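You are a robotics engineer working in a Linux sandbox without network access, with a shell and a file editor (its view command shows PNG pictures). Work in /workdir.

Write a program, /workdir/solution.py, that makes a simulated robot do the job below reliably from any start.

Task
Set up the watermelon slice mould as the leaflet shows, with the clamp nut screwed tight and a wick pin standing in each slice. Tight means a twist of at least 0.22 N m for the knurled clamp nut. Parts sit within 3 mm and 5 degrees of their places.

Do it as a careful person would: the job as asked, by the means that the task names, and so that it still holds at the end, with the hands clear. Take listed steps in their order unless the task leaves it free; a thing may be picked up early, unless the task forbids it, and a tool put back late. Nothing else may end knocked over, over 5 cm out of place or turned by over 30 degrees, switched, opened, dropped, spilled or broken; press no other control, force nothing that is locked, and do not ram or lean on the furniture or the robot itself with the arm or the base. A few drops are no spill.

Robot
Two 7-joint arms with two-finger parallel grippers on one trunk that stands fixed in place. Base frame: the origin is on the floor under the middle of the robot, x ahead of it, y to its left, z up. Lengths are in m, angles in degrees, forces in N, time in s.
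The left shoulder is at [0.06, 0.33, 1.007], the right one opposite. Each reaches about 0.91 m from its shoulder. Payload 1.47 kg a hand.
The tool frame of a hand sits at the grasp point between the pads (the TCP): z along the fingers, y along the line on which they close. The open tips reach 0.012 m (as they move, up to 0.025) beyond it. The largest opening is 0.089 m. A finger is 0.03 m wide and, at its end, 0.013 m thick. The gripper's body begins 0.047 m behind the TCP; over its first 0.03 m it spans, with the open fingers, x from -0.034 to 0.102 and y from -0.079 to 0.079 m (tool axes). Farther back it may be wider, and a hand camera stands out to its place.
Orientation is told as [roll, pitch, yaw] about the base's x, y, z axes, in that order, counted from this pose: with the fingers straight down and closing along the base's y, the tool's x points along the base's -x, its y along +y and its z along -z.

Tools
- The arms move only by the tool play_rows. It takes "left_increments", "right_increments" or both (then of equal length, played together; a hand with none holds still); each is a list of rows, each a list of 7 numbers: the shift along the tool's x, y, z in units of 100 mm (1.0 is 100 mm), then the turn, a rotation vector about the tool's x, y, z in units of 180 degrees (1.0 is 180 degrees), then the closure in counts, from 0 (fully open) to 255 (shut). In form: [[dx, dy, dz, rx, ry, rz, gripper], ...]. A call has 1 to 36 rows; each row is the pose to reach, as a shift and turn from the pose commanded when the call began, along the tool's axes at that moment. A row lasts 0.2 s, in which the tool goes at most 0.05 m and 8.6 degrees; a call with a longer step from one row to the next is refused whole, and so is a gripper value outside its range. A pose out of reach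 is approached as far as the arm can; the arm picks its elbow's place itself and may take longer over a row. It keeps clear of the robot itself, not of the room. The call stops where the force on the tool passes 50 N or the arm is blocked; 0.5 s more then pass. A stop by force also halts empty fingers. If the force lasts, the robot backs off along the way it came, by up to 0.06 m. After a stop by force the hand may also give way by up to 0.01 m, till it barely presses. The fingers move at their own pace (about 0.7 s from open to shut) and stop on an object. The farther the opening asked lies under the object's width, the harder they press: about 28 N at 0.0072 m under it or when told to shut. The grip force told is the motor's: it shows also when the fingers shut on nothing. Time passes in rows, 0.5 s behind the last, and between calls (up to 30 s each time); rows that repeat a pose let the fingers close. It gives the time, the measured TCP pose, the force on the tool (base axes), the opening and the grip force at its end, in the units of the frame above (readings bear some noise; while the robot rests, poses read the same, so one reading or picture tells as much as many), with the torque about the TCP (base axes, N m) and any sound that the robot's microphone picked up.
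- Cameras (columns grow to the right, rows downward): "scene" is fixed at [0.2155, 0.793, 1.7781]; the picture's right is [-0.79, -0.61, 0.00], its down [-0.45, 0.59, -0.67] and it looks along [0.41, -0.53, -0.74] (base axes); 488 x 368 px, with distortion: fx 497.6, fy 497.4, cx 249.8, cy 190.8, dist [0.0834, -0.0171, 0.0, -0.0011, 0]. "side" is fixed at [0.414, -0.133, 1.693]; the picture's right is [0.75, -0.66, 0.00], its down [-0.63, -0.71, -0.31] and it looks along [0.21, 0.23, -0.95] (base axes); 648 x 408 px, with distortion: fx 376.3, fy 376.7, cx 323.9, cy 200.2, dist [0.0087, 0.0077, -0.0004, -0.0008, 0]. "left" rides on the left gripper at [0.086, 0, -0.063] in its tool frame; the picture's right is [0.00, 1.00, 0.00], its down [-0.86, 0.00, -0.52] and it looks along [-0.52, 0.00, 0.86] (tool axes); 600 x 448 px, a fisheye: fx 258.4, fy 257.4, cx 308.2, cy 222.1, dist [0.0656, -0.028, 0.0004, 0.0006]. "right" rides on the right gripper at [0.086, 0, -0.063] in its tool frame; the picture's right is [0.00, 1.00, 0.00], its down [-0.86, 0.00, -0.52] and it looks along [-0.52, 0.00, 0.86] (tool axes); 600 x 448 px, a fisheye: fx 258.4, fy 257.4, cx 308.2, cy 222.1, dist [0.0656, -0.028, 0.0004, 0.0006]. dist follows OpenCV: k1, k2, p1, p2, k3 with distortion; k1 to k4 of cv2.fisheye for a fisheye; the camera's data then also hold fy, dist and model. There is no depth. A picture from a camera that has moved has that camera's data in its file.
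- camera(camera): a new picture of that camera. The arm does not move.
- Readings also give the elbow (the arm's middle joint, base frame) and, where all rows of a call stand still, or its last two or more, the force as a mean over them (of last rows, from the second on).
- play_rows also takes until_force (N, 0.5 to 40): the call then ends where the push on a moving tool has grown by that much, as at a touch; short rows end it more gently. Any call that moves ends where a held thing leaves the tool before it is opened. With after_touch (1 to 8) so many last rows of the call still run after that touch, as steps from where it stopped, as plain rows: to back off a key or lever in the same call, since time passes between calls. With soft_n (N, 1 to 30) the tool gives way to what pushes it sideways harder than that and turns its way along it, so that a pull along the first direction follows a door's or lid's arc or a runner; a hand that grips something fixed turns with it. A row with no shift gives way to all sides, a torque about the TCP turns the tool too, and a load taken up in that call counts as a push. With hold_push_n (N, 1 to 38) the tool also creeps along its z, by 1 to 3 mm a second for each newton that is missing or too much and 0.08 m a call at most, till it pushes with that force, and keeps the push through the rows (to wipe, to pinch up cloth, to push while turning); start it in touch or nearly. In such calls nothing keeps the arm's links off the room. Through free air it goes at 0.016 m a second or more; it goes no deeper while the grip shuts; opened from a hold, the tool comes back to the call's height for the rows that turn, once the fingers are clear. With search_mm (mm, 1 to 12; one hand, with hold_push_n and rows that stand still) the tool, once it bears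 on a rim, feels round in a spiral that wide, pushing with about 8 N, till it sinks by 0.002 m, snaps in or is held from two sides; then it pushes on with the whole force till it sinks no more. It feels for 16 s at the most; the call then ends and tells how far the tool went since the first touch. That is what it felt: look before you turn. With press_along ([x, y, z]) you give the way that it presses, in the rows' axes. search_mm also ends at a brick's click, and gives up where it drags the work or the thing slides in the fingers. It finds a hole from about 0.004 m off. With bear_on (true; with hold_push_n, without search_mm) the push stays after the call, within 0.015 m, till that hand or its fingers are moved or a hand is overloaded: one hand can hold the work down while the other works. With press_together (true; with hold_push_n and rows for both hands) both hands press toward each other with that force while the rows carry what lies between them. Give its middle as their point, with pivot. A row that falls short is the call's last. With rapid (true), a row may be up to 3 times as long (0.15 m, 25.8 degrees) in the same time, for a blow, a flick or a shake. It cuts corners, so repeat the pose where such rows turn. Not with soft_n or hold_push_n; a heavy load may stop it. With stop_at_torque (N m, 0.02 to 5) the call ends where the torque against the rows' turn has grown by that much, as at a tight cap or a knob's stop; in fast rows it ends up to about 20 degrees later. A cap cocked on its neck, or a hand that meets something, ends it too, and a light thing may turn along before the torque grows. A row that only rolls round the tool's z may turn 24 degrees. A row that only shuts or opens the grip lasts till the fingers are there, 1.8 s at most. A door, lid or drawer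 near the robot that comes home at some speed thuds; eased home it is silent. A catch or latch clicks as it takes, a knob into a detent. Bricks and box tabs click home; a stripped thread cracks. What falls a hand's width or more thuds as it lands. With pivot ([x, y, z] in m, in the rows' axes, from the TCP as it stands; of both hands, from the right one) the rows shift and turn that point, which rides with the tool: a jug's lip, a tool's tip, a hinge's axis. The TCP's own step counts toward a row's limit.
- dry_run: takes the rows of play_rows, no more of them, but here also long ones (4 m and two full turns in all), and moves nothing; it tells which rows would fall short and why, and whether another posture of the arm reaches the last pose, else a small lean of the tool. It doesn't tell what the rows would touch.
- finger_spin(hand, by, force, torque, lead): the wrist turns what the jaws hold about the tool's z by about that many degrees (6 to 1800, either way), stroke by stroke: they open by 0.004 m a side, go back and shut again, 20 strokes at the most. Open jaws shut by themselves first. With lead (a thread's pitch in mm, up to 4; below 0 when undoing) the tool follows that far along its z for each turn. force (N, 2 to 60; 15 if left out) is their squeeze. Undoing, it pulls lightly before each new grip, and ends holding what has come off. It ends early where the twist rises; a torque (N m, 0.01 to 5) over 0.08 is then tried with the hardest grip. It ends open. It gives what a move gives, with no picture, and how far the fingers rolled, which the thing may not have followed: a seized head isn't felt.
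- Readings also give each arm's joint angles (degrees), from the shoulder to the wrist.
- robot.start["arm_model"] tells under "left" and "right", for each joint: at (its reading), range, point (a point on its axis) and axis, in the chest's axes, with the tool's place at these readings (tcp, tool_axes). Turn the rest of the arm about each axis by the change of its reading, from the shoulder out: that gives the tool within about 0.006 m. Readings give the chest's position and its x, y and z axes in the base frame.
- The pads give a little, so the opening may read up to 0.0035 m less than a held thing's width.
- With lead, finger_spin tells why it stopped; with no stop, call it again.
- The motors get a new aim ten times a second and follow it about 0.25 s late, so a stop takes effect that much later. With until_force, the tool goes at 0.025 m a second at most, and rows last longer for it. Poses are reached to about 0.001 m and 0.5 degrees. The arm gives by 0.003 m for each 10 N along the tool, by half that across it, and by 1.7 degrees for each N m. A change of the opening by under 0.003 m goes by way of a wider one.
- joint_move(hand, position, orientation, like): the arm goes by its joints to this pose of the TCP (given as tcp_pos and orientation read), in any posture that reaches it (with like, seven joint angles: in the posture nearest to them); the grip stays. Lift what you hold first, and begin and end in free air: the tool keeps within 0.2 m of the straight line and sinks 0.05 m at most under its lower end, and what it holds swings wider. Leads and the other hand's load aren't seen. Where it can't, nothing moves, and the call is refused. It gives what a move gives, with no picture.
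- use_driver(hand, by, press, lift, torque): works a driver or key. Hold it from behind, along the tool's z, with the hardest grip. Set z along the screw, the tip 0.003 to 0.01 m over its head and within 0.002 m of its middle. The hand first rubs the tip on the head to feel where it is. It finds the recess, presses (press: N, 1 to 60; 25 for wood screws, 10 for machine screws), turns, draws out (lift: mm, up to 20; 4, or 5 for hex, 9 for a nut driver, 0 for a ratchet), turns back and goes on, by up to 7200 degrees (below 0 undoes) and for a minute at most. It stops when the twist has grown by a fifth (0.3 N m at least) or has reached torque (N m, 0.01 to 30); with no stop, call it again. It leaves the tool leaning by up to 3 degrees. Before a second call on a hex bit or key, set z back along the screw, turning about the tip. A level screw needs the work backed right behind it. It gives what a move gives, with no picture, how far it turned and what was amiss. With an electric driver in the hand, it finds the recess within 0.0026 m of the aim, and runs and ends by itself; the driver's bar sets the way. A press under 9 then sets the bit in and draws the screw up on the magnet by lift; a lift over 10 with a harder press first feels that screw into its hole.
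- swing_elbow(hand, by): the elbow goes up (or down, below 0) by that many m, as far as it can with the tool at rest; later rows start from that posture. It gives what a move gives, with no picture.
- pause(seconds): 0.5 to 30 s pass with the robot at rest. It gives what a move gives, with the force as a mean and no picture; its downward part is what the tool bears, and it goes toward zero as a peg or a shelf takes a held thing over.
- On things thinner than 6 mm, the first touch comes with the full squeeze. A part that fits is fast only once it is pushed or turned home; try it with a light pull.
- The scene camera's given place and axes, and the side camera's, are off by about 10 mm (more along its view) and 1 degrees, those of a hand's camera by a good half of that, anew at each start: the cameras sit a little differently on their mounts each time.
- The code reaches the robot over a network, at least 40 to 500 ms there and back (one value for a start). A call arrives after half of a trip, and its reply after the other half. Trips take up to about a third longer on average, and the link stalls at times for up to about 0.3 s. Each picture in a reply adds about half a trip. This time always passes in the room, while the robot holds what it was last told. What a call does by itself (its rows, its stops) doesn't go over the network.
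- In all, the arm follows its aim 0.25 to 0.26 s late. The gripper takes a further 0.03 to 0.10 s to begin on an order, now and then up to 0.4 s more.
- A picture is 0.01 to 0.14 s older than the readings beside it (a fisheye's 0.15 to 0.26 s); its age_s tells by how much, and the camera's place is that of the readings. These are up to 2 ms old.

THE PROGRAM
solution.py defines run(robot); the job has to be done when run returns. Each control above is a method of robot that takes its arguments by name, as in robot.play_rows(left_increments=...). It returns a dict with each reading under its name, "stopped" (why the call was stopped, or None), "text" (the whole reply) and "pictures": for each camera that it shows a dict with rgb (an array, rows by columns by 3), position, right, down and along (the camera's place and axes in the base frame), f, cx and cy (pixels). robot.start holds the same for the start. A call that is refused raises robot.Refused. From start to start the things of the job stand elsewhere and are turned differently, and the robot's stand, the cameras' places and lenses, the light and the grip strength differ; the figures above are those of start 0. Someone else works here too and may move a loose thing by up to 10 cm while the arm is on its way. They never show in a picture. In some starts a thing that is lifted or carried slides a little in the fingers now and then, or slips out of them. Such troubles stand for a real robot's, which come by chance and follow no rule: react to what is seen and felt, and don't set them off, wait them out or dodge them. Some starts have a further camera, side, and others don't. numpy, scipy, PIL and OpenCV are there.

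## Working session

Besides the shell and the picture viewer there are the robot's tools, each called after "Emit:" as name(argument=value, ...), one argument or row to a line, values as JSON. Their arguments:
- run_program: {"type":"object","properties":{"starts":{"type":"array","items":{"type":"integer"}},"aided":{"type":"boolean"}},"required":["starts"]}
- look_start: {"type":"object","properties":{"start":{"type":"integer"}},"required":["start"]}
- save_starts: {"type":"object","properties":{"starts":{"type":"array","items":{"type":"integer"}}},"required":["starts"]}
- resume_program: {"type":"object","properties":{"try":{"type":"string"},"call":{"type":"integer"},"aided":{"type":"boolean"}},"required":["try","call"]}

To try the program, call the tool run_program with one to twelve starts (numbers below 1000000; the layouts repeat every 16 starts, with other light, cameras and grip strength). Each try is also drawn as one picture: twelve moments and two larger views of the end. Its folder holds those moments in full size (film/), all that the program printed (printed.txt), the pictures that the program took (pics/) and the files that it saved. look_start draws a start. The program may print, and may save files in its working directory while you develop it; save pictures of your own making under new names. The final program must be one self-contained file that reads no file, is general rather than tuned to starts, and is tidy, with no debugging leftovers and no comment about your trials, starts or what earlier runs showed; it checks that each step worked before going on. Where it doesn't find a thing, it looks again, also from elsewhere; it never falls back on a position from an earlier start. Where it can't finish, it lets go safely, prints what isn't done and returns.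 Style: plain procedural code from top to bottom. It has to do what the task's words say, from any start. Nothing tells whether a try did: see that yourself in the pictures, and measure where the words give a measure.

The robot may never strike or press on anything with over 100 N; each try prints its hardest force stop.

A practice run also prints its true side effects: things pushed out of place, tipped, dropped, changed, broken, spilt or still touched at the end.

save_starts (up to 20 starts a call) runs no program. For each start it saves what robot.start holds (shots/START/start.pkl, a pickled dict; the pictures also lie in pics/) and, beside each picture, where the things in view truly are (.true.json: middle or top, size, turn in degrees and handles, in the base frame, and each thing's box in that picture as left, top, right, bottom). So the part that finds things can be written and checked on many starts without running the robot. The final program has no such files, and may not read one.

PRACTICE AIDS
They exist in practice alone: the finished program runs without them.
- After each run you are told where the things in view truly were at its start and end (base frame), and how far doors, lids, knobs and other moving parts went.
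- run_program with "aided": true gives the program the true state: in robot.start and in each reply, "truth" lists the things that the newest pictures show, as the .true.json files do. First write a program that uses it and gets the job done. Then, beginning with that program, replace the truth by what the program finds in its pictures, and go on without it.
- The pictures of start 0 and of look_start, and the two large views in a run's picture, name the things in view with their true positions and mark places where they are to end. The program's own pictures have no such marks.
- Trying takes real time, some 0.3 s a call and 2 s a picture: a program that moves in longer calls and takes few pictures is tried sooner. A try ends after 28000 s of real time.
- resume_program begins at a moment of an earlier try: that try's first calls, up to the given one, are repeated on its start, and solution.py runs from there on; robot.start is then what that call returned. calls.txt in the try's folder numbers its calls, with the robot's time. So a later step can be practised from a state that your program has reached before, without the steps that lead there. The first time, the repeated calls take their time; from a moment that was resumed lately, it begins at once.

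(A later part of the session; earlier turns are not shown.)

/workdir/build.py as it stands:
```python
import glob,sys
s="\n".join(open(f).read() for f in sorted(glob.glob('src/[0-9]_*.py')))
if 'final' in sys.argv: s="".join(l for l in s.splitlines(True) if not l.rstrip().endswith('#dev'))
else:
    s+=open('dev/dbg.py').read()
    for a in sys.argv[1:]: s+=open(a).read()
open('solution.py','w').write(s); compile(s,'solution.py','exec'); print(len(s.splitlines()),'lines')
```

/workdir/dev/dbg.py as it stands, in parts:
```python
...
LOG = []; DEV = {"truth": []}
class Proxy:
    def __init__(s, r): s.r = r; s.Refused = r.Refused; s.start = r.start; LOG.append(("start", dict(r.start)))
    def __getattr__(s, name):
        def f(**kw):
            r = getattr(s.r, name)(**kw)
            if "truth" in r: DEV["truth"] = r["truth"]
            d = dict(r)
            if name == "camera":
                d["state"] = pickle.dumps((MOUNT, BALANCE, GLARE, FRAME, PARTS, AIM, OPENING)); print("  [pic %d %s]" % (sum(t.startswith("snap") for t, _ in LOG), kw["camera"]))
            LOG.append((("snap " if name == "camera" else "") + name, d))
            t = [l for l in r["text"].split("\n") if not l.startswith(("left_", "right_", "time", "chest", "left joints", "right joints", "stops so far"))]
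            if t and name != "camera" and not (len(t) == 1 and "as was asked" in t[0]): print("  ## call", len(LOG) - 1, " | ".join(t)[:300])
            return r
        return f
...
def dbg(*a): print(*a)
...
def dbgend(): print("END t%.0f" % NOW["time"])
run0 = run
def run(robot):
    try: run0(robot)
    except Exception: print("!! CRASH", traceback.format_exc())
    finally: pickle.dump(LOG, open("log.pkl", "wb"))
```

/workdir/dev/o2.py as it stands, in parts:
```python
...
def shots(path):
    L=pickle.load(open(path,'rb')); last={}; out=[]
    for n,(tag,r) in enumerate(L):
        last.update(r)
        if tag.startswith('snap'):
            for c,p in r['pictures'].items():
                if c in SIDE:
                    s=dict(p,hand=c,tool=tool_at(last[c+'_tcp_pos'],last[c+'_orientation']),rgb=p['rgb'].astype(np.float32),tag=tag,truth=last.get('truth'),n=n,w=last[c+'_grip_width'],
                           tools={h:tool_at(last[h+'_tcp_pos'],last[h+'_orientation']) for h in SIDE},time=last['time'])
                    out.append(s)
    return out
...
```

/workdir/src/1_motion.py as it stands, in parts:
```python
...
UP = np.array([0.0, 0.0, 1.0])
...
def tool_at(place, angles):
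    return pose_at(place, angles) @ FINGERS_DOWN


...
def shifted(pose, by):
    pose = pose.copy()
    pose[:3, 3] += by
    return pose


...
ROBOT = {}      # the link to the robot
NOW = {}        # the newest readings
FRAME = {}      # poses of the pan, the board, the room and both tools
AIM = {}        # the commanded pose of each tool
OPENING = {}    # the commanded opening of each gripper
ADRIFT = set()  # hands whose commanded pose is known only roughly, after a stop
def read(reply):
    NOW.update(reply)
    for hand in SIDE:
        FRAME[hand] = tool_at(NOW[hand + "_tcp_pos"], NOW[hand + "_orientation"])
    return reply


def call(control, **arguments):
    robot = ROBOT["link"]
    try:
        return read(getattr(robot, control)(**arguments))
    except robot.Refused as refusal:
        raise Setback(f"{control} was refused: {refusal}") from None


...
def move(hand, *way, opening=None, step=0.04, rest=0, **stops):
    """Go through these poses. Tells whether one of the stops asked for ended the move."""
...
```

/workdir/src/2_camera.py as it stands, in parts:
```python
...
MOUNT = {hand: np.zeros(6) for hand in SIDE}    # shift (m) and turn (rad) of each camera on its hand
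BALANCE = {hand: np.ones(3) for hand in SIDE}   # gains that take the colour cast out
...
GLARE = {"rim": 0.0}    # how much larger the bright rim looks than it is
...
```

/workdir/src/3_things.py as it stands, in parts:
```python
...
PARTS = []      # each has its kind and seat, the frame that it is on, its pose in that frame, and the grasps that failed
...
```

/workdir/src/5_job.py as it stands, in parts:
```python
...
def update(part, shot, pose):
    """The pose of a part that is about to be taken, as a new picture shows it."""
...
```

Emit:
run_program(
  starts=[208,205,211],
  aided=true,
)

```text
start 208: the program ran to its end; ended at 88 s after 30 calls; force stops 0; side effects: none; picture: runs/018_start208/film.png
truly, at the start (base frame, m): grooved mould core middle [0.609, 0.356, 0.755], turned 53.0 degrees; mould divider middle [0.705, 0.385, 0.763], turned 0.0 degrees; mould divider middle [0.705, 0.349, 0.763], turned 0.0 degrees; mould divider middle [0.705, 0.313, 0.763], turned 0.0 degrees; mould divider middle [0.705, 0.277, 0.763], turned 0.0 degrees; mould divider middle [0.705, 0.241, 0.763], turned 0.0 degrees; mould divider middle [0.705, 0.205, 0.763], turned 0.0 degrees; wick pin middle [0.634, -0.081, 0.769], turned 0.0 degrees; wick pin middle [0.636, -0.136, 0.769], turned 0.0 degrees; wick pin middle [0.635, -0.189, 0.769], turned 0.0 degrees; wick pin middle [0.695, -0.079, 0.769], turned 0.0 degrees; wick pin middle [0.695, -0.134, 0.769], turned 0.0 degrees; wick pin middle [0.694, -0.19, 0.769], turned 0.0 degrees; knurled clamp nut middle [0.842, -0.103, 0.758], turned 138.0 degrees; slice mould pan middle [0.685, 0.08, 0.768], turned -90.0 degrees; mould board middle [0.735, 0.08, 0.743], turned -90.0 degrees
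truly, at the end (base frame, m): grooved mould core middle [0.609, 0.356, 0.755], turned 53.0 degrees; mould divider middle [0.705, 0.385, 0.763], turned 0.0 degrees; mould divider middle [0.705, 0.349, 0.763], turned 0.0 degrees; mould divider middle [0.705, 0.313, 0.763], turned 0.0 degrees; mould divider middle [0.705, 0.277, 0.763], turned 0.0 degrees; mould divider middle [0.705, 0.241, 0.763], turned 0.0 degrees; mould divider middle [0.705, 0.205, 0.763], turned 0.0 degrees; wick pin middle [0.634, -0.081, 0.769], turned 0.0 degrees; wick pin middle [0.636, -0.136, 0.769], turned 0.0 degrees; wick pin middle [0.635, -0.189, 0.769], turned 0.0 degrees; wick pin middle [0.695, -0.079, 0.769], turned 0.0 degrees; wick pin middle [0.695, -0.134, 0.769], turned 0.0 degrees; wick pin middle [0.694, -0.19, 0.769], turned 0.0 degrees; knurled clamp nut middle [0.842, -0.103, 0.758], turned 138.0 degrees
  [pic 0 left]
  [pic 1 right]
rough [0.682 0.072 0.782]
  [pic 2 right]
  [pic 3 right]
  [pic 4 right]
  [pic 5 right]
  [pic 6 right]
  [pic 7 left]
  [pic 8 left]
  [pic 9 left]
  [pic 10 left]
  [pic 11 left]
calibrated [0.685  0.0801 0.7389] [0.6851 0.0802 0.7386] -0.13354525275205806
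search core [0.6115 0.355  0.7581] 0.851528384279476
search nut [ 0.8397 -0.1012  0.7583] 0.9225806451612903
Trying again: no hand can get hold of the core
  [pic 12 scene]
!! TROUBLE c29 t54 [([0.609, 0.356, 0.755], 53.0, 0)]
Not done: a core could not be put in its place
END t88

start 205: the program ran to its end; ended at 579 s after 333 calls; force stops 0; side effects: none; picture: runs/018_start205/film.png
truly, at the start (base frame, m): grooved mould core middle [0.578, 0.256, 0.755], turned 106.0 degrees; mould divider middle [0.655, 0.435, 0.763], turned 0.0 degrees; mould divider middle [0.655, 0.399, 0.763], turned 0.0 degrees; mould divider middle [0.655, 0.363, 0.763], turned 0.0 degrees; mould divider middle [0.655, 0.327, 0.763], turned 0.0 degrees; mould divider middle [0.655, 0.291, 0.763], turned 0.0 degrees; mould divider middle [0.655, 0.255, 0.763], turned 0.0 degrees; wick pin middle [0.584, -0.031, 0.769], turned 0.0 degrees; wick pin middle [0.586, -0.086, 0.769], turned 0.0 degrees; wick pin middle [0.585, -0.139, 0.769], turned 0.0 degrees; wick pin middle [0.645, -0.029, 0.769], turned 0.0 degrees; wick pin middle [0.645, -0.084, 0.769], turned 0.0 degrees; wick pin middle [0.644, -0.14, 0.769], turned 0.0 degrees; knurled clamp nut middle [0.784, -0.084, 0.758], turned -10.0 degrees; slice mould pan middle [0.635, 0.13, 0.768], turned -90.0 degrees
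truly, at the end (base frame, m): grooved mould core middle [0.635, 0.13, 0.77], turned 89.0 degrees; mould divider middle [0.598, 0.153, 0.778], turned -31.0 degrees; mould divider middle [0.597, 0.11, 0.778], turned 29.0 degrees; mould divider middle [0.635, 0.173, 0.778], turned -91.0 degrees; mould divider middle [0.672, 0.151, 0.778], turned 29.0 degrees; mould divider middle [0.672, 0.108, 0.778], turned -30.0 degrees; mould divider middle [0.634, 0.087, 0.778], turned -91.0 degrees; wick pin middle [0.61, 0.175, 0.774], turned -1.0 degrees; wick pin middle [0.589, 0.129, 0.774], turned 14.0 degrees; wick pin middle [0.612, 0.09, 0.774], turned 15.0 degrees; wick pin middle [0.659, 0.174, 0.774], turned 59.0 degrees; wick pin middle [0.686, 0.127, 0.774], turned -1.0 degrees; wick pin middle [0.658, 0.087, 0.774], turned 13.0 degrees; knurled clamp nut middle [0.635, 0.13, 0.805], turned 26.0 degrees
pin true-est [ 2.  -1.3  0.4] dyaw -0.1 tilt 1 est 0.1
  [pic 51 left]
   seated pin true-est [ 2.  -1.1  0.1] dyaw 0.1 tilt 6 est 1.9
  off [ 0.0059 -0.0082 -0.0009] 1.9384105809120107
  match [54.] [0.537]
PLAN pin 12 c293 t506 left pan [  0.  20. 135.] [  0.  20. 149.] [-8. 19.] [ 0.6448 -0.1402  0.7384]
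  [pic 52 left]
  board [-0.1642  1.3318 -0.0066]
  match [49.] [0.7959]
   update pin true-est [0.  0.5 0.6] dyaw 0.0 tilt 2 est 1.7
   at c298 t520 err [ 1.2  0.5 -1. ] F [0.9, 0.1, 1.4] Mz -0.03 w 0.0276
   shut c299 t521 err [ 1.3  0.5 -0.9] F [0.8, -0.4, -0.2] Mz -0.01 w 0.0116
   lifted pin true-est [-0.3 -0.4  0.3] dyaw 0.0 tilt 2 est 0.1
  [pic 53 left]
   pan [0.6348 0.1301 0.7389] -1.12 [([0.635, 0.13, 0.768], -91.0)]
   hover pin true-est [-0.5  0.3  0.4] dyaw 0.2 tilt 2 est 0.2
  match [17.] [0.1765]
   entry -4.3 c304 t529 err [-0.6  0.4 -0.8] F [0.0, 1.0, -0.8] Mz 0.01 w 0.0116
   down -0.6 c305 t531 err [-0.2 -0.2  1.4] F [0.5, 1.3, 3.9] Mz -0.03 w 0.0116
   rock c306 t533 err [ 0.8 -1.4 -0.5] F [1.9, -2.4, 0.2] Mz -0.01 w 0.0116
   rock c307 t534 err [ 0.1  1.1 -0.1] F [-0.3, 2.3, -1.9] Mz -0.01 w 0.0116
   in pin true-est [-1.   1.1  0.4] dyaw 0.1 tilt 1 est 0.3
  [pic 54 left]
   seated pin true-est [0.1 0.3 0.1] dyaw -0.8 tilt 2 est 2.6
  off [-0.0214 -0.0103 -0.0015] 2.5661538104494803
  match [34.] [0.7059]
PLAN pin 13 c311 t538 right pan [ -0.  10. 195.] [  0.  10. 209.] [ 4. 19.] [ 0.5848 -0.1402  0.7385]
  [pic 55 right]
  board [ 0.6697 -0.2364  0.0152]
  match [48.] [0.9583]
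   update pin true-est [0.2 0.2 0.5] dyaw 0.0 tilt 3 est 2.6
   at c319 t558 err [ 0.3  0.8 -0.6] F [-0.7, -0.1, 0.8] Mz 0.0 w 0.0285
   shut c320 t559 err [ 0.3  0.8 -0.7] F [0.0, 0.0, -0.3] Mz -0.01 w 0.0119
   lifted pin true-est [ 2.1 -0.3  0.2] dyaw 0.0 tilt 2 est 0.2
  [pic 56 right]
   pan [0.6347 0.1302 0.7389] -1.03 [([0.635, 0.13, 0.768], -91.0)]
   hover pin true-est [1.6 0.2 0.9] dyaw 0.0 tilt 2 est 0.3
  match [24.] [0.5417]
   entry -3.5 c325 t567 err [-0.3 -0.6  0. ] F [1.1, 0.4, 0.7] Mz 0.0 w 0.0119
   down -0.6 c326 t568 err [-0.2  0.1  1.4] F [-0.1, -0.2, 3.1] Mz -0.01 w 0.0119
   rock c327 t570 err [ 1.2 -1.   0.2] F [-1.6, -1.1, -0.9] Mz 0.03 w 0.0119
   rock c328 t572 err [-0.1  0.7  0.1] F [1.0, 2.0, 1.8] Mz 0.0 w 0.0119
   in pin true-est [1.6 0.7 0.3] dyaw -0.0 tilt 1 est 0.5
  [pic 57 right]
   seated pin true-est [0.1 0.1 0.2] dyaw 1.0 tilt 4 est 3.9
  off [ 0.0024  0.0136 -0.0039] 3.944593423285494
  match [49.] [0.6122]
END t579

start 211: the program ran to its end; ended at 613 s after 333 calls; force stops 0; side effects: none; picture: runs/018_start211/film.png
truly, at the start (base frame, m): grooved mould core middle [0.551, 0.327, 0.755], turned 95.0 degrees; mould divider middle [0.655, 0.385, 0.763], turned 0.0 degrees; mould divider middle [0.655, 0.349, 0.763], turned 0.0 degrees; mould divider middle [0.655, 0.313, 0.763], turned 0.0 degrees; mould divider middle [0.655, 0.277, 0.763], turned 0.0 degrees; mould divider middle [0.655, 0.241, 0.763], turned 0.0 degrees; mould divider middle [0.655, 0.205, 0.763], turned 0.0 degrees; wick pin middle [0.584, -0.081, 0.769], turned 0.0 degrees; wick pin middle [0.586, -0.136, 0.769], turned 0.0 degrees; wick pin middle [0.585, -0.189, 0.769], turned 0.0 degrees; wick pin middle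 [0.645, -0.079, 0.769], turned 0.0 degrees; wick pin middle [0.645, -0.134, 0.769], turned 0.0 degrees; wick pin middle [0.644, -0.19, 0.769], turned 0.0 degrees; knurled clamp nut middle [0.808, 0.281, 0.758], turned -6.0 degrees; slice mould pan middle [0.635, 0.08, 0.768], turned -90.0 degrees; mould board middle [0.685, 0.08, 0.743], turned -90.0 degrees
truly, at the end (base frame, m): grooved mould core middle [0.634, 0.082, 0.77], turned 89.0 degrees; mould divider middle [0.597, 0.103, 0.778], turned -30.0 degrees; mould divider middle [0.596, 0.06, 0.778], turned 30.0 degrees; mould divider middle [0.634, 0.124, 0.778], turned -90.0 degrees; mould divider middle [0.671, 0.102, 0.778], turned 29.0 degrees; mould divider middle [0.67, 0.06, 0.778], turned -31.0 degrees; mould divider middle [0.633, 0.039, 0.778], turned -90.0 degrees; wick pin middle [0.608, 0.124, 0.774], turned 14.0 degrees; wick pin middle [0.587, 0.08, 0.774], turned 14.0 degrees; wick pin middle [0.609, 0.038, 0.774], turned 15.0 degrees; wick pin middle [0.655, 0.123, 0.774], turned 57.0 degrees; wick pin middle [0.684, 0.082, 0.774], turned 14.0 degrees; wick pin middle [0.657, 0.037, 0.774], turned 75.0 degrees; knurled clamp nut middle [0.634, 0.081, 0.805], turned -29.0 degrees
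pin true-est [ 1.6 -0.1  0.4] dyaw 0.7 tilt 2 est 0.4
  [pic 51 left]
   seated pin true-est [ 2.1 -1.   0.2] dyaw 0.6 tilt 5 est 2.1
  off [-0.0064 -0.0086  0.0005] 2.114183273802328
  match [53.] [0.5472]
PLAN pin 12 c295 t538 right pan [  0.  10. 195.] [  0.  10. 269.] [ 4. 19.] [ 0.6451 -0.1899  0.7387]
  [pic 52 right]
  board [ 0.5436 -0.3907  0.0205]
  match [48.] [0.9583]
   update pin true-est [0.2 0.2 0.3] dyaw -0.0 tilt 2 est 2.4
   at c301 t555 err [ 0.  -0.2 -0.4] F [0.2, -0.2, -1.0] Mz 0.03 w 0.0275
   shut c302 t557 err [-0.1 -0.2 -0.4] F [0.1, 0.5, 0.9] Mz 0.02 w 0.0114
   lifted pin true-est [-1.1 -0.3 -0. ] dyaw -0.0 tilt 2 est 0.1
  [pic 53 right]
   pan [0.6337 0.081  0.7388] -0.67 [([0.634, 0.081, 0.768], -91.0)]
   hover pin true-est [ 0.2 -1.4 -0.1] dyaw -0.0 tilt 2 est 0.1
  match [22.] [0.]
   entry -3.3 c307 t566 err [-0.3 -0.   0.2] F [0.2, 0.2, 1.2] Mz 0.04 w 0.0114
   down 0.0 c308 t567 err [-0.4  0.4  2. ] F [0.8, 0.3, 2.9] Mz -0.01 w 0.0114
   rock c309 t569 err [ 0.4 -1.1  0. ] F [3.7, -1.3, 0.5] Mz -0.01 w 0.0114
   rock c310 t571 err [-0.7  0.3 -0.2] F [-0.1, 1.8, 0.6] Mz -0.01 w 0.0114
   in pin true-est [-0.2 -0.8  0.2] dyaw -0.3 tilt 4 est 0.1
  [pic 54 right]
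   seated pin true-est [-0.2 -0.4  0.2] dyaw 0.7 tilt 5 est 3.7
  off [ 0.0035 -0.0284 -0.0005] 3.70496388223478
  match [50.] [0.6]
PLAN pin 13 c314 t574 right pan [  0.  10. 195.] [  0.  10. 209.] [ 4. 19.] [ 0.5851 -0.1899  0.7387]
  [pic 55 right]
  board [ 0.5701 -0.2962  0.0196]
  match [47.] [0.9787]
   update pin true-est [ 0.  -0.   0.3] dyaw 0.0 tilt 3 est 2.5
   at c319 t591 err [-1.7  0.5 -0.3] F [-0.5, 0.5, 0.4] Mz -0.02 w 0.0275
   shut c320 t592 err [-1.6  0.5 -0.2] F [-0.2, 0.1, 0.5] Mz 0.02 w 0.0116
   lifted pin true-est [ 0.4 -0.8  0.6] dyaw 0.0 tilt 3 est 0.0
  [pic 56 right]
   pan [0.6334 0.081  0.7388] -0.72 [([0.634, 0.081, 0.768], -91.0)]
   hover pin true-est [0.8 0.3 0.6] dyaw -0.2 tilt 3 est 0.2
  match [22.] [0.4545]
   entry -3.4 c325 t600 err [-0.2 -0.1  0.1] F [1.1, 0.1, 1.2] Mz -0.03 w 0.0116
   down 0.1 c326 t602 err [ 0.4 -0.1  2.1] F [-0.9, -0.5, 3.3] Mz 0.01 w 0.0116
   rock c327 t604 err [ 0.1 -0.7 -0.9] F [-0.4, -1.9, 0.7] Mz 0.0 w 0.0116
   rock c328 t606 err [-0.3  0.4  0.9] F [-0.3, 2.1, 0.4] Mz 0.0 w 0.0116
   in pin true-est [1.4 1.1 0.1] dyaw 0.7 tilt 1 est 0.2
  [pic 57 right]
   seated pin true-est [-0.4  0.2  0.3] dyaw 0.7 tilt 5 est 4.0
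  off [-0.0087 -0.0245 -0.0014] 4.015341761273298
  match [50.] [0.58]
END t613
```

```bash
cd /workdir; grep -v "\[pic" runs/018_start211/printed.txt | head -120 | cut -c1-150
```

```text
rough [0.628 0.075 0.798]
calibrated [0.635  0.0801 0.7388] [0.6351 0.0801 0.7385] -0.0010126027230734868
search core [0.5511 0.3248 0.7588] 0.8883374689826302
search nut [0.8055 0.279  0.761 ] 0.9275653923541247
PLAN core 0 c28 t56 left pan [ -0.  10. 190.] [  0.  10. 150.] [ 0. 15.] [0.5505 0.3275 0.7388]
  match [135.] [0.6]
   update core true-est [-0.2 -0.1  0.2] dyaw 0.1 tilt 0 est 0.0
PLAN core 0 c30 t89 left pan [  0.  10. 155.] [  0.  10. 150.] [ 0. 15.] [0.5512 0.3271 0.7388]
  match [137.] [0.635]
   update core true-est [-0.1  0.3  0.2] dyaw 0.4 tilt 0 est 0.1
  match [168.] [0.6071]
   update core true-est [-0.1  0.3  0.2] dyaw 0.3 tilt 0 est 0.1
   at c38 t100 err [-1.5 -0.4 -0. ] F [-0.7, 0.2, 0.7] Mz -0.02 w 0.0539
   shut c39 t101 err [-1.6 -0.3  0.2] F [0.4, -0.4, -0.3] Mz 0.0 w 0.034
   lifted core true-est [-0.6  0.   0.9] dyaw 0.2 tilt 0 est 0.2
   pan [0.6348 0.0799 0.7388] 0.06 [([0.635, 0.08, 0.768], -90.0)]
   hover core true-est [-0.4  0.1 -0.1] dyaw -0.1 tilt 0 est 0.2
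  match [121.] [0.5372]
   entry -3.3 c44 t110 err [ 0.  -0.4  0.2] F [1.2, 0.4, -0.3] Mz -0.02 w 0.034
   down -0.2 c45 t112 err [-0.2  0.6 -0. ] F [1.0, 0.3, 0.5] Mz 0.0 w 0.034
   in core true-est [ 0.3 -0.1  0.3] dyaw -0.2 tilt 0 est 0.4
   seated core true-est [ 0.8 -0.2  1.1] dyaw 0.3 tilt 0 est 1.1
  off [-0.9166  0.3586 -0.897 ] 1.1037382795661466
  match [138.] [0.9058]
PLAN divider 1 c48 t115 left pan [  0.  10. 180.] [ 0. 10. 90.] [ 0. 15.] [0.6551 0.2051 0.7384]
  board [-0.2941 -1.4046 -0.0426]
  match [129.] [0.7519]
   update divider true-est [0.1 0.3 0.6] dyaw 0.2 tilt 0 est 0.8
   at c54 t124 err [-1.2  1.   0.2] F [0.7, 0.5, 0.1] Mz 0.01 w 0.0186
   shut c55 t125 err [-1.3  0.7  0.2] F [0.4, -1.0, 0.7] Mz 0.01 w 0.0023
   lifted divider true-est [-0.3 -0.5  0.2] dyaw -0.0 tilt 0 est 0.1
   pan [0.6346 0.0802 0.7388] -0.01 [([0.635, 0.08, 0.768], -90.0)]
   hover divider true-est [ 0.5 -0.3  0.8] dyaw -0.1 tilt 0 est 0.5
  match [65.] [0.8615]
   entry -4.6 c60 t134 err [-0.2  0.3 -1.1] F [-0.6, -1.2, 0.2] Mz 0.02 w 0.0023
   down -0.5 c61 t136 err [0.1 0.3 1.5] F [-0.7, 0.3, 4.1] Mz 0.0 w 0.0023
   in divider true-est [ 0.2 -0.3  0.7] dyaw -0.1 tilt 0 est 0.4
   seated divider true-est [ 0.2  0.5 -0.2] dyaw -0.1 tilt 0 est 0.6
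  off [-0.0327 -0.0826  0.3434] 0.5675812458847334
  match [165.] [0.9879]
PLAN divider 2 c64 t139 left pan [  0.  10. 180.] [  0.  10. 150.] [ 0. 15.] [0.6551 0.2411 0.7384]
  board [-1.242  -1.8803 -0.0512]
  match [115.] [0.8174]
   update divider true-est [0.2 0.5 0.6] dyaw 0.1 tilt 0 est 1.1
   at c70 t150 err [-1.   1.9  1.3] F [-0.2, -0.3, 0.4] Mz 0.03 w 0.0181
   shut c71 t151 err [-0.7  0.7  1.3] F [0.5, -2.8, 0.1] Mz 0.05 w 0.0024
   lifted divider true-est [0.6 0.2 0.5] dyaw -0.0 tilt 0 est 0.2
   pan [0.6352 0.0802 0.7388] -0.01 [([0.635, 0.08, 0.768], -90.0)]
   hover divider true-est [-0.3 -0.3  1.1] dyaw -0.4 tilt 0 est 0.4
  match [65.] [0.8923]
   entry -3.6 c76 t159 err [-1.1  0.7 -0.1] F [0.0, -1.7, -0.2] Mz -0.01 w 0.0024
   down -0.4 c77 t161 err [ 0.3 -0.2  1.6] F [-1.6, -0.6, 2.6] Mz -0.03 w 0.0024
   in divider true-est [ 0.6 -0.4  0.6] dyaw -0.3 tilt 0 est 0.4
   seated divider true-est [-0.8  0.3 -0. ] dyaw -0.4 tilt 0 est 0.3
  off [-0.0578 -0.1459  0.1894] 0.27895456242623634
  match [169.] [0.9704]
PLAN divider 3 c80 t164 left pan [  0.  10. 180.] [  0.  10. 210.] [ 0. 15.] [0.6551 0.2771 0.7384]
  board [-1.3908 -1.7871 -0.0522]
  match [113.] [0.7434]
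   update divider true-est [-0.2  0.2  0.6] dyaw 0.1 tilt 0 est 0.6
   at c86 t173 err [-0.8  0.1  0.9] F [0.1, 0.1, 0.0] Mz -0.02 w 0.0181
   shut c87 t174 err [-0.8  0.1  0.8] F [0.4, -0.4, 0.5] Mz 0.01 w 0.0025
   lifted divider true-est [-0.2 -0.3  0.5] dyaw 0.1 tilt 0 est 0.0
   pan [0.6351 0.0798 0.7388] -0.02 [([0.635, 0.08, 0.768], -90.0)]
   hover divider true-est [0.2 0.  0.1] dyaw -0.2 tilt 0 est 0.3
  match [65.] [0.8923]
   entry -3.6 c92 t182 err [-0.4  0.8 -0.1] F [0.8, -0.5, -0.3] Mz -0.05 w 0.0025
   down -0.5 c93 t185 err [0.8 0.3 1.5] F [-1.5, -2.7, 3.7] Mz -0.01 w 0.0025
   in divider true-est [-0.4 -0.   0.7] dyaw 0.1 tilt 1 est 0.3
   seated divider true-est [0.  0.7 0.8] dyaw -0.4 tilt 0 est 0.4
  off [ 0.0273  0.1077 -0.6234] 0.4000278134035573
  match [166.] [0.8193]
PLAN divider 4 c96 t188 left pan [  0.  10. 180.] [ 0. 10. 90.] [ 0. 15.] [0.6551 0.3131 0.7383]
  board [-0.879  -2.2878 -0.0496]
  match [138.] [0.7971]
   update divider true-est [0.  0.2 0.7] dyaw 0.1 tilt 0 est 0.6
   at c102 t198 err [-1.   0.5 -0.3] F [-0.7, -0.4, 0.6] Mz 0.02 w 0.0183
   shut c103 t199 err [-1.   0.5 -0.2] F [0.4, -0.3, 0.4] Mz 0.02 w 0.0025
   lifted divider true-est [-0.3 -0.5  0.2] dyaw 0.0 tilt 0 est 0.0
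   pan [0.6352 0.0803 0.7388] 0.01 [([0.635, 0.08, 0.768], -90.0)]
   hover divider true-est [-0.5 -0.   0. ] dyaw -0.3 tilt 1 est 0.5
  match [65.] [0.8615]
   entry -2.5 c108 t208 err [-1.1  0.6  1. ] F [0.0, -0.6, 0.4] Mz -0.02 w 0.0025
   down -0.2 c109 t211 err [ 0.3 -0.4  1.8] F [0.7, -2.3, 3.2] Mz -0.02 w 0.0025
   in divider true-est [0.2 0.  0.3] dyaw -0.2 tilt 1 est 0.7
   seated divider true-est [ 0.3  0.6 -0.3] dyaw -0.6 tilt 0 est 0.1
  off [-0.1287 -0.0651  0.5163] 0.1434971041896129
  match [169.] [0.9882]
PLAN divider 5 c112 t214 left pan [  0.  10. 180.] [  0.  10. 210.] [ 0. 15.] [0.6551 0.3491 0.7383]
  board [-1.1365  1.4522 -0.0443]
  match [137.] [0.8832]
   update divider true-est [-0.5  0.2  0.7] dyaw 0.0 tilt 0 est 1.1
   at c118 t224 err [-0.8  1.7  0.8] F [0.0, 0.3, 0.9] Mz -0.01 w 0.018
   shut c119 t225 err [-0.6  0.7  1.2] F [0.7, -2.5, -0.3] Mz -0.03 w 0.0025
   lifted divider true-est [0.2 0.5 1. ] dyaw -0.1 tilt 0 est 0.2
   pan [0.6351 0.08   0.7388] 0.03 [([0.635, 0.08, 0.768], -90.0)]
   hover divider true-est [-0.4 -0.   1.1] dyaw 0.0 tilt 1 est 0.4
  match [65.] [0.8769]
   entry -3.1 c124 t234 err [-1.3  0.7  0.4] F [0.2, -0.4, 0.4] Mz 0.03 w 0.0025
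   down -0.4 c125 t237 err [ 0.2 -0.3  1.6] F [0.7, -3.5, 2.0] Mz 0.08 w 0.0025
   in divider true-est [-0.4  0.   0.6] dyaw -0.0 tilt 1 est 0.6
   seated divider true-est [-0.2  0.2  0.2] dyaw -0.8 tilt 0 est 0.6
  off [ 0.165  -0.2041 -0.0013] 0.5971725690822702
  match [168.] [0.9405]
PLAN divider 6 c128 t240 left pan [  0.  10. 180.] [  0.  10. 150.] [ 0. 15.] [0.6551 0.3851 0.7383]
  board [-0.5976  0.6429 -0.0363]
  match [140.] [0.7929]
   update divider true-est [-0.7  0.2  0.7] dyaw 0.1 tilt 0 est 1.4
   at c134 t250 err [-0.9  0.9  0.4] F [0.7, 0.6, -0.4] Mz 0.0 w 0.018
   shut c135 t251 err [-0.9  0.6  0.5] F [0.2, -0.3, 0.7] Mz 0.01 w 0.0025
   lifted divider true-est [0.2 0.4 0.7] dyaw 0.0 tilt 0 est 0.0
   pan [0.6347 0.0799 0.7388] -0.00 [([0.635, 0.08, 0.768], -90.0)]
   hover divider true-est [-0.1 -0.1  0.6] dyaw -0.1 tilt 0 est 0.3
  match [66.] [0.8939]
   entry -3.9 c140 t260 err [-0.9  0.5 -0.4] F [0.4, -0.2, -0.8] Mz -0.01 w 0.0025
   down -0.2 c141 t262 err [0.2 0.1 1.8] F [2.2, -1.1, 2.5] Mz -0.03 w 0.0025
   in divider true-est [0.6 0.3 0.4] dyaw -0.1 tilt 0 est 0.3
   seated divider true-est [ 0.  -0.4 -0. ] dyaw -0.3 tilt 0 est 0.9
  off [0.019  0.0171 0.2014] 0.8571808367512146
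  match [166.] [0.9699]
```

```bash
cd /workdir; for k in 205 211; do grep "stroke\|twist\|seated pin\|seated nut\|in pin\|!!\|Trying" runs/018_start$k/printed.txt | cut -c1-150; done
```

```text
   seated nut true-est [-0.6 -0.4  0.1] dyaw 2.2 tilt 0 est 2.6
   stroke 210 c169 t294 err [0.8 0.5 0.3] F [-2.4, 2.6, 0.7] Mz 0.03 w 0.032
   stroke 210 c173 t301 err [0.5 0.1 0.7] F [-5.9, 1.7, 3.0] Mz 0.08 w 0.0315
   stroke 210 c177 t309 err [0.8 0.2 1.2] F [-3.9, 2.2, 3.9] Mz 0.04 w 0.0322
   stroke 210 c181 t316 err [1.  0.6 0.5] F [-4.9, 2.9, 1.6] Mz 0.02 w 0.0319
   stroke 210 c185 t324 err [1.2 0.7 0.7] F [-0.7, 2.2, -0.1] Mz 0.08 w 0.0314
   stroke 210 c189 t331 err [ 1.3  0.9 -0.3] F [-1.8, 1.5, -0.3] Mz 0.05 w 0.0318
   stroke 210 c193 t339 err [0.7 0.2 0.7] F [1.5, 2.6, -0.8] Mz 0.02 w 0.032
   stroke 210 c197 t347 err [1.2 0.8 0.1] F [-4.2, 2.5, 1.7] Mz 0.03 w 0.0317
   stroke 210 c201 t354 err [1.2 0.5 1. ] F [-5.5, 1.4, 3.1] Mz 0.0 w 0.0321
   stroke 210 c205 t362 err [1.2 0.4 0.8] F [-4.0, 4.1, 0.5] Mz -0.01 w 0.0321
   stroke 46 c209 t369 err [0. 0. 0.] F [2.9, 1.3, 0.7] Mz -0.14 w 0.0316
   twist 0.27 c214 t374 err [-0.2 -0.8  6.2] F [0.2, 0.0, 7.3] Mz 0.28 w 0.0325
   twist 0.31 c215 t375 err [-0.2 -0.8  6.2] F [-3.0, 1.6, 10.6] Mz 0.32 w 0.0325
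   twist 0.39 c216 t376 err [-0.2 -0.8  6.2] F [-2.3, 1.6, 8.1] Mz 0.4 w 0.0325
   seated nut true-est [-0.3 -0.6  2. ] dyaw -2.9 tilt 0 est 2.5
   in pin true-est [-1.  -0.7  0.7] dyaw 0.1 tilt 0 est 0.4
   seated pin true-est [-0.7 -0.4  0.1] dyaw 0.2 tilt 2 est 1.9
   in pin true-est [-0.1 -0.6  0.5] dyaw 0.1 tilt 2 est 0.2
   seated pin true-est [-0.2 -0.   0.1] dyaw 0.0 tilt 2 est 1.7
   in pin true-est [-1.   0.6  0.2] dyaw -1.0 tilt 3 est 0.3
   seated pin true-est [0.8 0.1 0.2] dyaw 0.0 tilt 8 est 4.7
   in pin true-est [ 2.  -1.3  0.4] dyaw -0.1 tilt 1 est 0.1
   seated pin true-est [ 2.  -1.1  0.1] dyaw 0.1 tilt 6 est 1.9
   in pin true-est [-1.   1.1  0.4] dyaw 0.1 tilt 1 est 0.3
   seated pin true-est [0.1 0.3 0.1] dyaw -0.8 tilt 2 est 2.6
   in pin true-est [1.6 0.7 0.3] dyaw -0.0 tilt 1 est 0.5
   seated pin true-est [0.1 0.1 0.2] dyaw 1.0 tilt 4 est 3.9
!! blocked
   seated nut true-est [-0.3  0.1  0.4] dyaw 5.8 tilt 0 est 2.6
   stroke 210 c169 t305 err [-1.4 -0.6  0.6] F [-0.4, -3.8, 0.6] Mz 0.02 w 0.0316
   stroke 210 c173 t312 err [-1.2  0.2 -0.1] F [-0.6, -3.2, -0.1] Mz 0.03 w 0.0318
   stroke 210 c177 t320 err [-1.3  0.2 -0.3] F [-0.5, -3.2, 0.3] Mz 0.01 w 0.0318
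   stroke 210 c181 t328 err [-1.3  0.6  0.2] F [-0.1, 0.0, -0.6] Mz -0.05 w 0.0315
   stroke 210 c185 t336 err [-1.   0.4  0.6] F [2.7, -2.2, -0.1] Mz 0.05 w 0.0315
   stroke 210 c189 t344 err [-1.1  0.8  1.4] F [-3.1, -0.3, 4.8] Mz 0.01 w 0.0318
   stroke 210 c193 t353 err [-1.   1.   1.1] F [2.0, 1.2, 0.3] Mz -0.04 w 0.032
   stroke 210 c197 t360 err [-1.2  0.5  0.3] F [-0.8, -0.9, 0.0] Mz -0.02 w 0.0316
   stroke 210 c201 t368 err [-1.1  0.8 -0.2] F [0.9, 0.0, -3.1] Mz -0.06 w 0.0319
   stroke 210 c205 t376 err [-1.4  0.2 -0. ] F [1.7, -0.7, 0.0] Mz 0.0 w 0.0322
   stroke 45 c209 t383 err [0. 0. 0.] F [1.3, 1.6, -0.1] Mz -0.18 w 0.0313
   twist 0.38 c214 t388 err [-0.7 -1.   5.6] F [-4.3, -0.6, 8.1] Mz 0.37 w 0.0322
   seated nut true-est [ 0.2 -0.7  1.3] dyaw 1.6 tilt 0 est 3.6
   in pin true-est [-1.7 -0.4  0.6] dyaw -0.3 tilt 1 est 0.3
   seated pin true-est [0.6 0.1 0.3] dyaw -1.4 tilt 6 est 5.5
   in pin true-est [1.  0.2 0.5] dyaw 0.6 tilt 3 est 0.1
   seated pin true-est [0.2 0.5 0.2] dyaw 0.6 tilt 3 est 2.5
   in pin true-est [-0.5 -0.  -0.1] dyaw -0.4 tilt 5 est 0.3
   seated pin true-est [1.1 0.6 0.2] dyaw -0.3 tilt 5 est 3.4
   in pin true-est [ 1.6 -0.1  0.4] dyaw 0.7 tilt 2 est 0.4
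   seated pin true-est [ 2.1 -1.   0.2] dyaw 0.6 tilt 5 est 2.1
   in pin true-est [-0.2 -0.8  0.2] dyaw -0.3 tilt 4 est 0.1
   seated pin true-est [-0.2 -0.4  0.2] dyaw 0.7 tilt 5 est 3.7
   in pin true-est [1.4 1.1 0.1] dyaw 0.7 tilt 1 est 0.2
   seated pin true-est [-0.4  0.2  0.3] dyaw 0.7 tilt 5 est 4.0
```

```bash
cd /workdir; python3 - <<'E'
p='dev/dbg.py'; s=open(p).read()
s=s.replace('''            r = getattr(s.r, name)(**kw)
''','''            state = pickle.dumps((MOUNT, BALANCE, GLARE, FRAME, PARTS, AIM, OPENING, ADRIFT))
            r = getattr(s.r, name)(**kw)
''').replace('''            d = dict(r)
''','''            d = dict(r, state=state, args=kw)
''').replace('''d["state"] = pickle.dumps((MOUNT, BALANCE, GLARE, FRAME, PARTS, AIM, OPENING)); ''','')
s=s.replace('''class Proxy:''','''say = print
def print(*a):
    with open("dbg.txt", "a") as f: say(*a, file=f)
def restore(robot, blob):
    import base64
    ROBOT["link"] = Proxy(robot)
    for into, what in zip((MOUNT, BALANCE, GLARE, FRAME, PARTS, AIM, OPENING, ADRIFT), pickle.loads(base64.b64decode(blob))):
        into.extend(what) if isinstance(into, list) else into.update(what)
    if "left_tcp_pos" in robot.start: read(robot.start)
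    else: call("pause", seconds=0.5)
class Proxy:''')
s=s.replace('''run0 = run
def run(robot):
    try: run0(robot)''','''run0 = run
def run(robot):
    try:
        if "RESUME" in globals(): restore(robot, RESUME); resumed()
        else: run0(robot)''')
open(p,'w').write(s)
E
cat > dev/mkres.py <<'E'
import sys,pickle,base64
L=pickle.load(open(f'runs/{sys.argv[1]}/log.pkl','rb')); n=int(sys.argv[2])
open('dev/res.py','w').write('RESUME=%r\n'%base64.b64encode(L[n+1][1]['state']).decode())
E
cat >> dev/o2.py <<'E'
def load_state(blob):
    for into,what in zip((MOUNT,BALANCE,GLARE,FRAME,PARTS,AIM,OPENING),pickle.loads(blob)):
        if isinstance(into,list): into[:]=what
        else: into.update(what)
E
sed -i "s/time=last\['time'\])/time=last['time'],state=r.get('state'))/" dev/o2.py
python3 - <<'E'
import pickle,base64,numpy as np
exec(open('/workdir/dev/o2.py').read())
L=pickle.load(open('runs/018_start211/log.pkl','rb'))
n=max(i for i in range(308) if 'state' in L[i][1]); st=list(pickle.loads(L[n][1]['state']))+[set()]
r=L[308][1]; T=tool_at(r['right_tcp_pos'],r['right_orientation']); st[5]['right'][:3,3]=T[:3,3]-[-0.0004,0.0004,0.002]
open('dev/res.py','w').write('RESUME=%r\n'%base64.b64encode(pickle.dumps(st)).decode())
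E
cat > dev/x1.py <<'E'
def resumed():
    h="right"; move(h,opening=0.0155); move(h,shifted(AIM[h],0.03*UP),rest=2); P=AIM[h]
    def st(tag): print(tag,"t%.1f"%NOW["time"],"aim",((AIM[h]-P)[:3,3]*1000).round(1),"err",((FRAME[h]-AIM[h])[:3,3]*1000).round(1))
    st("start")
    for k in range(4): call("pause",seconds=1); st("wait")
    for step,rest in((0.004,1),(0.001,1),(0.001,4)):
        for d in((4,0,0),(-4,0,0),(0,0,0),(0,4,0),(0,-4,0),(0,0,0),(0,0,-8),(0,0,0)):
            move(h,shifted(P,np.array(d)/1000),step=step,rest=rest); st("step %g %d"%(step,rest))
    for d in((4,0,0),(-4,0,0),(0,4,0),(0,-4,0),(0,0,-8),(0,0,0)):
        Q=shifted(P,np.array(d)/1000); move(h,Q,step=0.002,rest=1)
        for k in range(3):
            e=(FRAME[h]-Q)[:3,3]; print("   fix",d,(e*1000).round(1)); move(h,shifted(AIM[h],-e),rest=1)
    for k in range(3):
        move(h,shifted(P,0.05*UP),rest=1); move(h,shifted(P,0.008*UP),until_force=8); st("uf1"); move(h,P,step=0.003,rest=1,until_force=8); st("uf2")
        move(h,rest=4); st("  still")
        move(h,shifted(P,0.05*UP),rest=1); move(h,shifted(P,0.008*UP),step=0.025); st("pl1"); move(h,P,step=0.003,rest=1); st("pl2")
        move(h,rest=4); st("  still")
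E
python3 build.py dev/res.py dev/x1.py
```

```text
1285 lines
```

Emit:
resume_program(
  try="018_start211",
  call=308,
  aided=true,
)

```text
start 211: the program ran to its end; ended at 684 s after 78 calls; force stops 0; side effects: none; picture: runs/019_start211/film.png
truly, at the start (base frame, m): grooved mould core middle [0.551, 0.327, 0.755], turned 95.0 degrees; mould divider middle [0.655, 0.385, 0.763], turned 0.0 degrees; mould divider middle [0.655, 0.349, 0.763], turned 0.0 degrees; mould divider middle [0.655, 0.313, 0.763], turned 0.0 degrees; mould divider middle [0.655, 0.277, 0.763], turned 0.0 degrees; mould divider middle [0.655, 0.241, 0.763], turned 0.0 degrees; mould divider middle [0.655, 0.205, 0.763], turned 0.0 degrees; wick pin middle [0.584, -0.081, 0.769], turned 0.0 degrees; wick pin middle [0.586, -0.136, 0.769], turned 0.0 degrees; wick pin middle [0.585, -0.189, 0.769], turned 0.0 degrees; wick pin middle [0.645, -0.079, 0.769], turned 0.0 degrees; wick pin middle [0.645, -0.134, 0.769], turned 0.0 degrees; wick pin middle [0.644, -0.19, 0.769], turned 0.0 degrees; knurled clamp nut middle [0.808, 0.281, 0.758], turned -6.0 degrees; slice mould pan middle [0.635, 0.08, 0.768], turned -90.0 degrees; mould board middle [0.685, 0.08, 0.743], turned -90.0 degrees
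truly, at the end (base frame, m): grooved mould core middle [0.633, 0.081, 0.77], turned 94.0 degrees; mould divider middle [0.595, 0.1, 0.778], turned -26.0 degrees; mould divider middle [0.597, 0.057, 0.778], turned 34.0 degrees; mould divider middle [0.63, 0.124, 0.778], turned -87.0 degrees; mould divider middle [0.668, 0.105, 0.778], turned 33.0 degrees; mould divider middle [0.671, 0.063, 0.778], turned -26.0 degrees; mould divider middle [0.635, 0.039, 0.778], turned -86.0 degrees; wick pin middle [0.586, -0.079, 0.769], turned 0.0 degrees; wick pin middle [0.589, 0.082, 0.77], turned -49.0 degrees; wick pin middle [0.586, -0.189, 0.769], turned 0.0 degrees; wick pin middle [0.702, 0.156, 0.769], turned -58.0 degrees; wick pin middle [0.683, 0.082, 0.774], turned 12.0 degrees; wick pin middle [0.658, 0.04, 0.774], turned 74.0 degrees; knurled clamp nut middle [0.633, 0.081, 0.805], turned -34.0 degrees; slice mould pan middle [0.633, 0.081, 0.768], turned -86.0 degrees; mould board middle [0.685, 0.08, 0.743], turned -90.0 degrees
```

```bash
cd /workdir; cut -c1-140 runs/019_start211/dbg.txt | paste - - | column -t -s$'\t' | cut -c1-200
```

```text
bash: column: command not found
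```

```bash
cd /workdir; cut -c1-100 runs/019_start211/dbg.txt | tr -s ' ' | paste - - 
```

```text
start t567.4 aim [0. 0. 0.] err [-1.6 2.4 1.6]	wait t569.0 aim [0. 0. 0.] err [-1.5 2.2 1.3]
wait t570.5 aim [0. 0. 0.] err [-1.5 2.2 1.3]	wait t572.1 aim [0. 0. 0.] err [-1.5 2.2 1.3]
wait t573.8 aim [0. 0. 0.] err [-1.5 2.2 1.3]	step 0.004 1 t574.8 aim [4. 0. 0.] err [-1.3 1.8 1.5]
step 0.004 1 t576.0 aim [-4. 0. 0.] err [0.6 1. 3.8]	step 0.004 1 t577.0 aim [0. 0. 0.] err [0.4 1.9 3.9]
step 0.004 1 t578.0 aim [0. 4. 0.] err [0.1 0.8 3.8]	step 0.004 1 t579.2 aim [ 0. -4. 0.] err [-0.2 1. 3.2]
step 0.004 1 t580.2 aim [0. 0. 0.] err [-0.4 1.4 3.3]	step 0.004 1 t581.5 aim [ 0. 0. -8.] err [-0.3 2.7 3. ]
step 0.004 1 t582.7 aim [0. 0. 0.] err [-0.1 1.3 3.5]	step 0.001 1 t584.3 aim [4. 0. 0.] err [0.3 0.8 3.7]
step 0.001 1 t586.7 aim [-4. 0. 0.] err [0.2 0.3 3.4]	step 0.001 1 t588.3 aim [0. 0. 0.] err [-0.8 0.8 3.1]
step 0.001 1 t589.9 aim [0. 4. 0.] err [-0.5 0.8 3.4]	step 0.001 1 t592.3 aim [ 0. -4. 0.] err [0.1 1.3 2.8]
step 0.001 1 t594.0 aim [0. 0. 0.] err [-0.1 1. 2. ]	step 0.001 1 t596.4 aim [ 0. 0. -8.] err [0. 1.1 3.4]
step 0.001 1 t598.8 aim [0. 0. 0.] err [-0.5 1.4 2.4]	step 0.001 4 t601.0 aim [4. 0. 0.] err [-0.8 1.2 3.2]
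step 0.001 4 t604.2 aim [-4. 0. 0.] err [-0.7 0.5 3.3]	step 0.001 4 t606.4 aim [0. 0. 0.] err [-0.9 1. 3.7]
step 0.001 4 t608.6 aim [0. 4. 0.] err [0.6 1.7 3.5]	step 0.001 4 t611.6 aim [ 0. -4. 0.] err [-0.4 1.8 3.2]
step 0.001 4 t613.8 aim [0. 0. 0.] err [-0.4 0.3 2.8]	step 0.001 4 t616.8 aim [ 0. 0. -8.] err [0.4 1. 2.1]
step 0.001 4 t619.9 aim [0. 0. 0.] err [-1.1 0.4 2.9]	 fix (4, 0, 0) [-0.6 1.4 3.4]
 fix (4, 0, 0) [ 0.8 -0.1 -0.1]	 fix (4, 0, 0) [-0.7 -0.8 0. ]
 fix (-4, 0, 0) [-1.1 0.6 3. ]	 fix (-4, 0, 0) [1.2 0. 0.2]
 fix (-4, 0, 0) [0. 0.2 0.1]	 fix (0, 4, 0) [0.1 1.2 3.1]
 fix (0, 4, 0) [-0.3 0.2 0.3]	 fix (0, 4, 0) [-0.3 -0.6 -0.8]
 fix (0, -4, 0) [0.4 1.3 3. ]	 fix (0, -4, 0) [0.1 0.3 0. ]
 fix (0, -4, 0) [-0.3 -0.7 0.9]	 fix (0, 0, -8) [-0.2 0.4 4.1]
 fix (0, 0, -8) [ 0.2 0.6 -0.7]	 fix (0, 0, -8) [-0.1 -0.3 0.5]
 fix (0, 0, 0) [0.2 0.6 3.2]	 fix (0, 0, 0) [-0.7 1.7 -0.2]
 fix (0, 0, 0) [-0.4 -0.4 0.2]	uf1 t651.5 aim [0. 0. 8.] err [-1.5 2.5 4. ]
uf2 t652.9 aim [0. 0. 0.] err [-0.1 2. 3.1]	 still t654.6 aim [0. 0. 0.] err [-0.1 2.1 3.1]
pl1 t657.0 aim [0. 0. 8.] err [0.1 1. 3.4]	pl2 t658.4 aim [0. 0. 0.] err [2.1 1.1 3. ]
 still t660.0 aim [0. 0. 0.] err [2. 1.1 3. ]	uf1 t663.5 aim [0. 0. 8.] err [0.5 1.2 2.3]
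uf2 t664.9 aim [0. 0. 0.] err [-0.3 1.9 3.3]	 still t666.5 aim [0. 0. 0.] err [-0.3 1.9 3.4]
pl1 t668.8 aim [0. 0. 8.] err [0. 0.4 4.5]	pl2 t670.2 aim [0. 0. 0.] err [0. 1.9 4.2]
 still t671.8 aim [0. 0. 0.] err [0. 1.9 4.3]	uf1 t675.3 aim [0. 0. 8.] err [-0.1 1.2 3.3]
uf2 t676.7 aim [0. 0. 0.] err [0.5 1.9 2.6]	 still t678.4 aim [0. 0. 0.] err [0.5 1.9 2.6]
pl1 t680.6 aim [0. 0. 8.] err [0.3 2.4 2.3]	pl2 t682.0 aim [0. 0. 0.] err [0.1 1.3 3.3]
 still t683.6 aim [0. 0. 0.] err [0. 1.3 3.2]	
```

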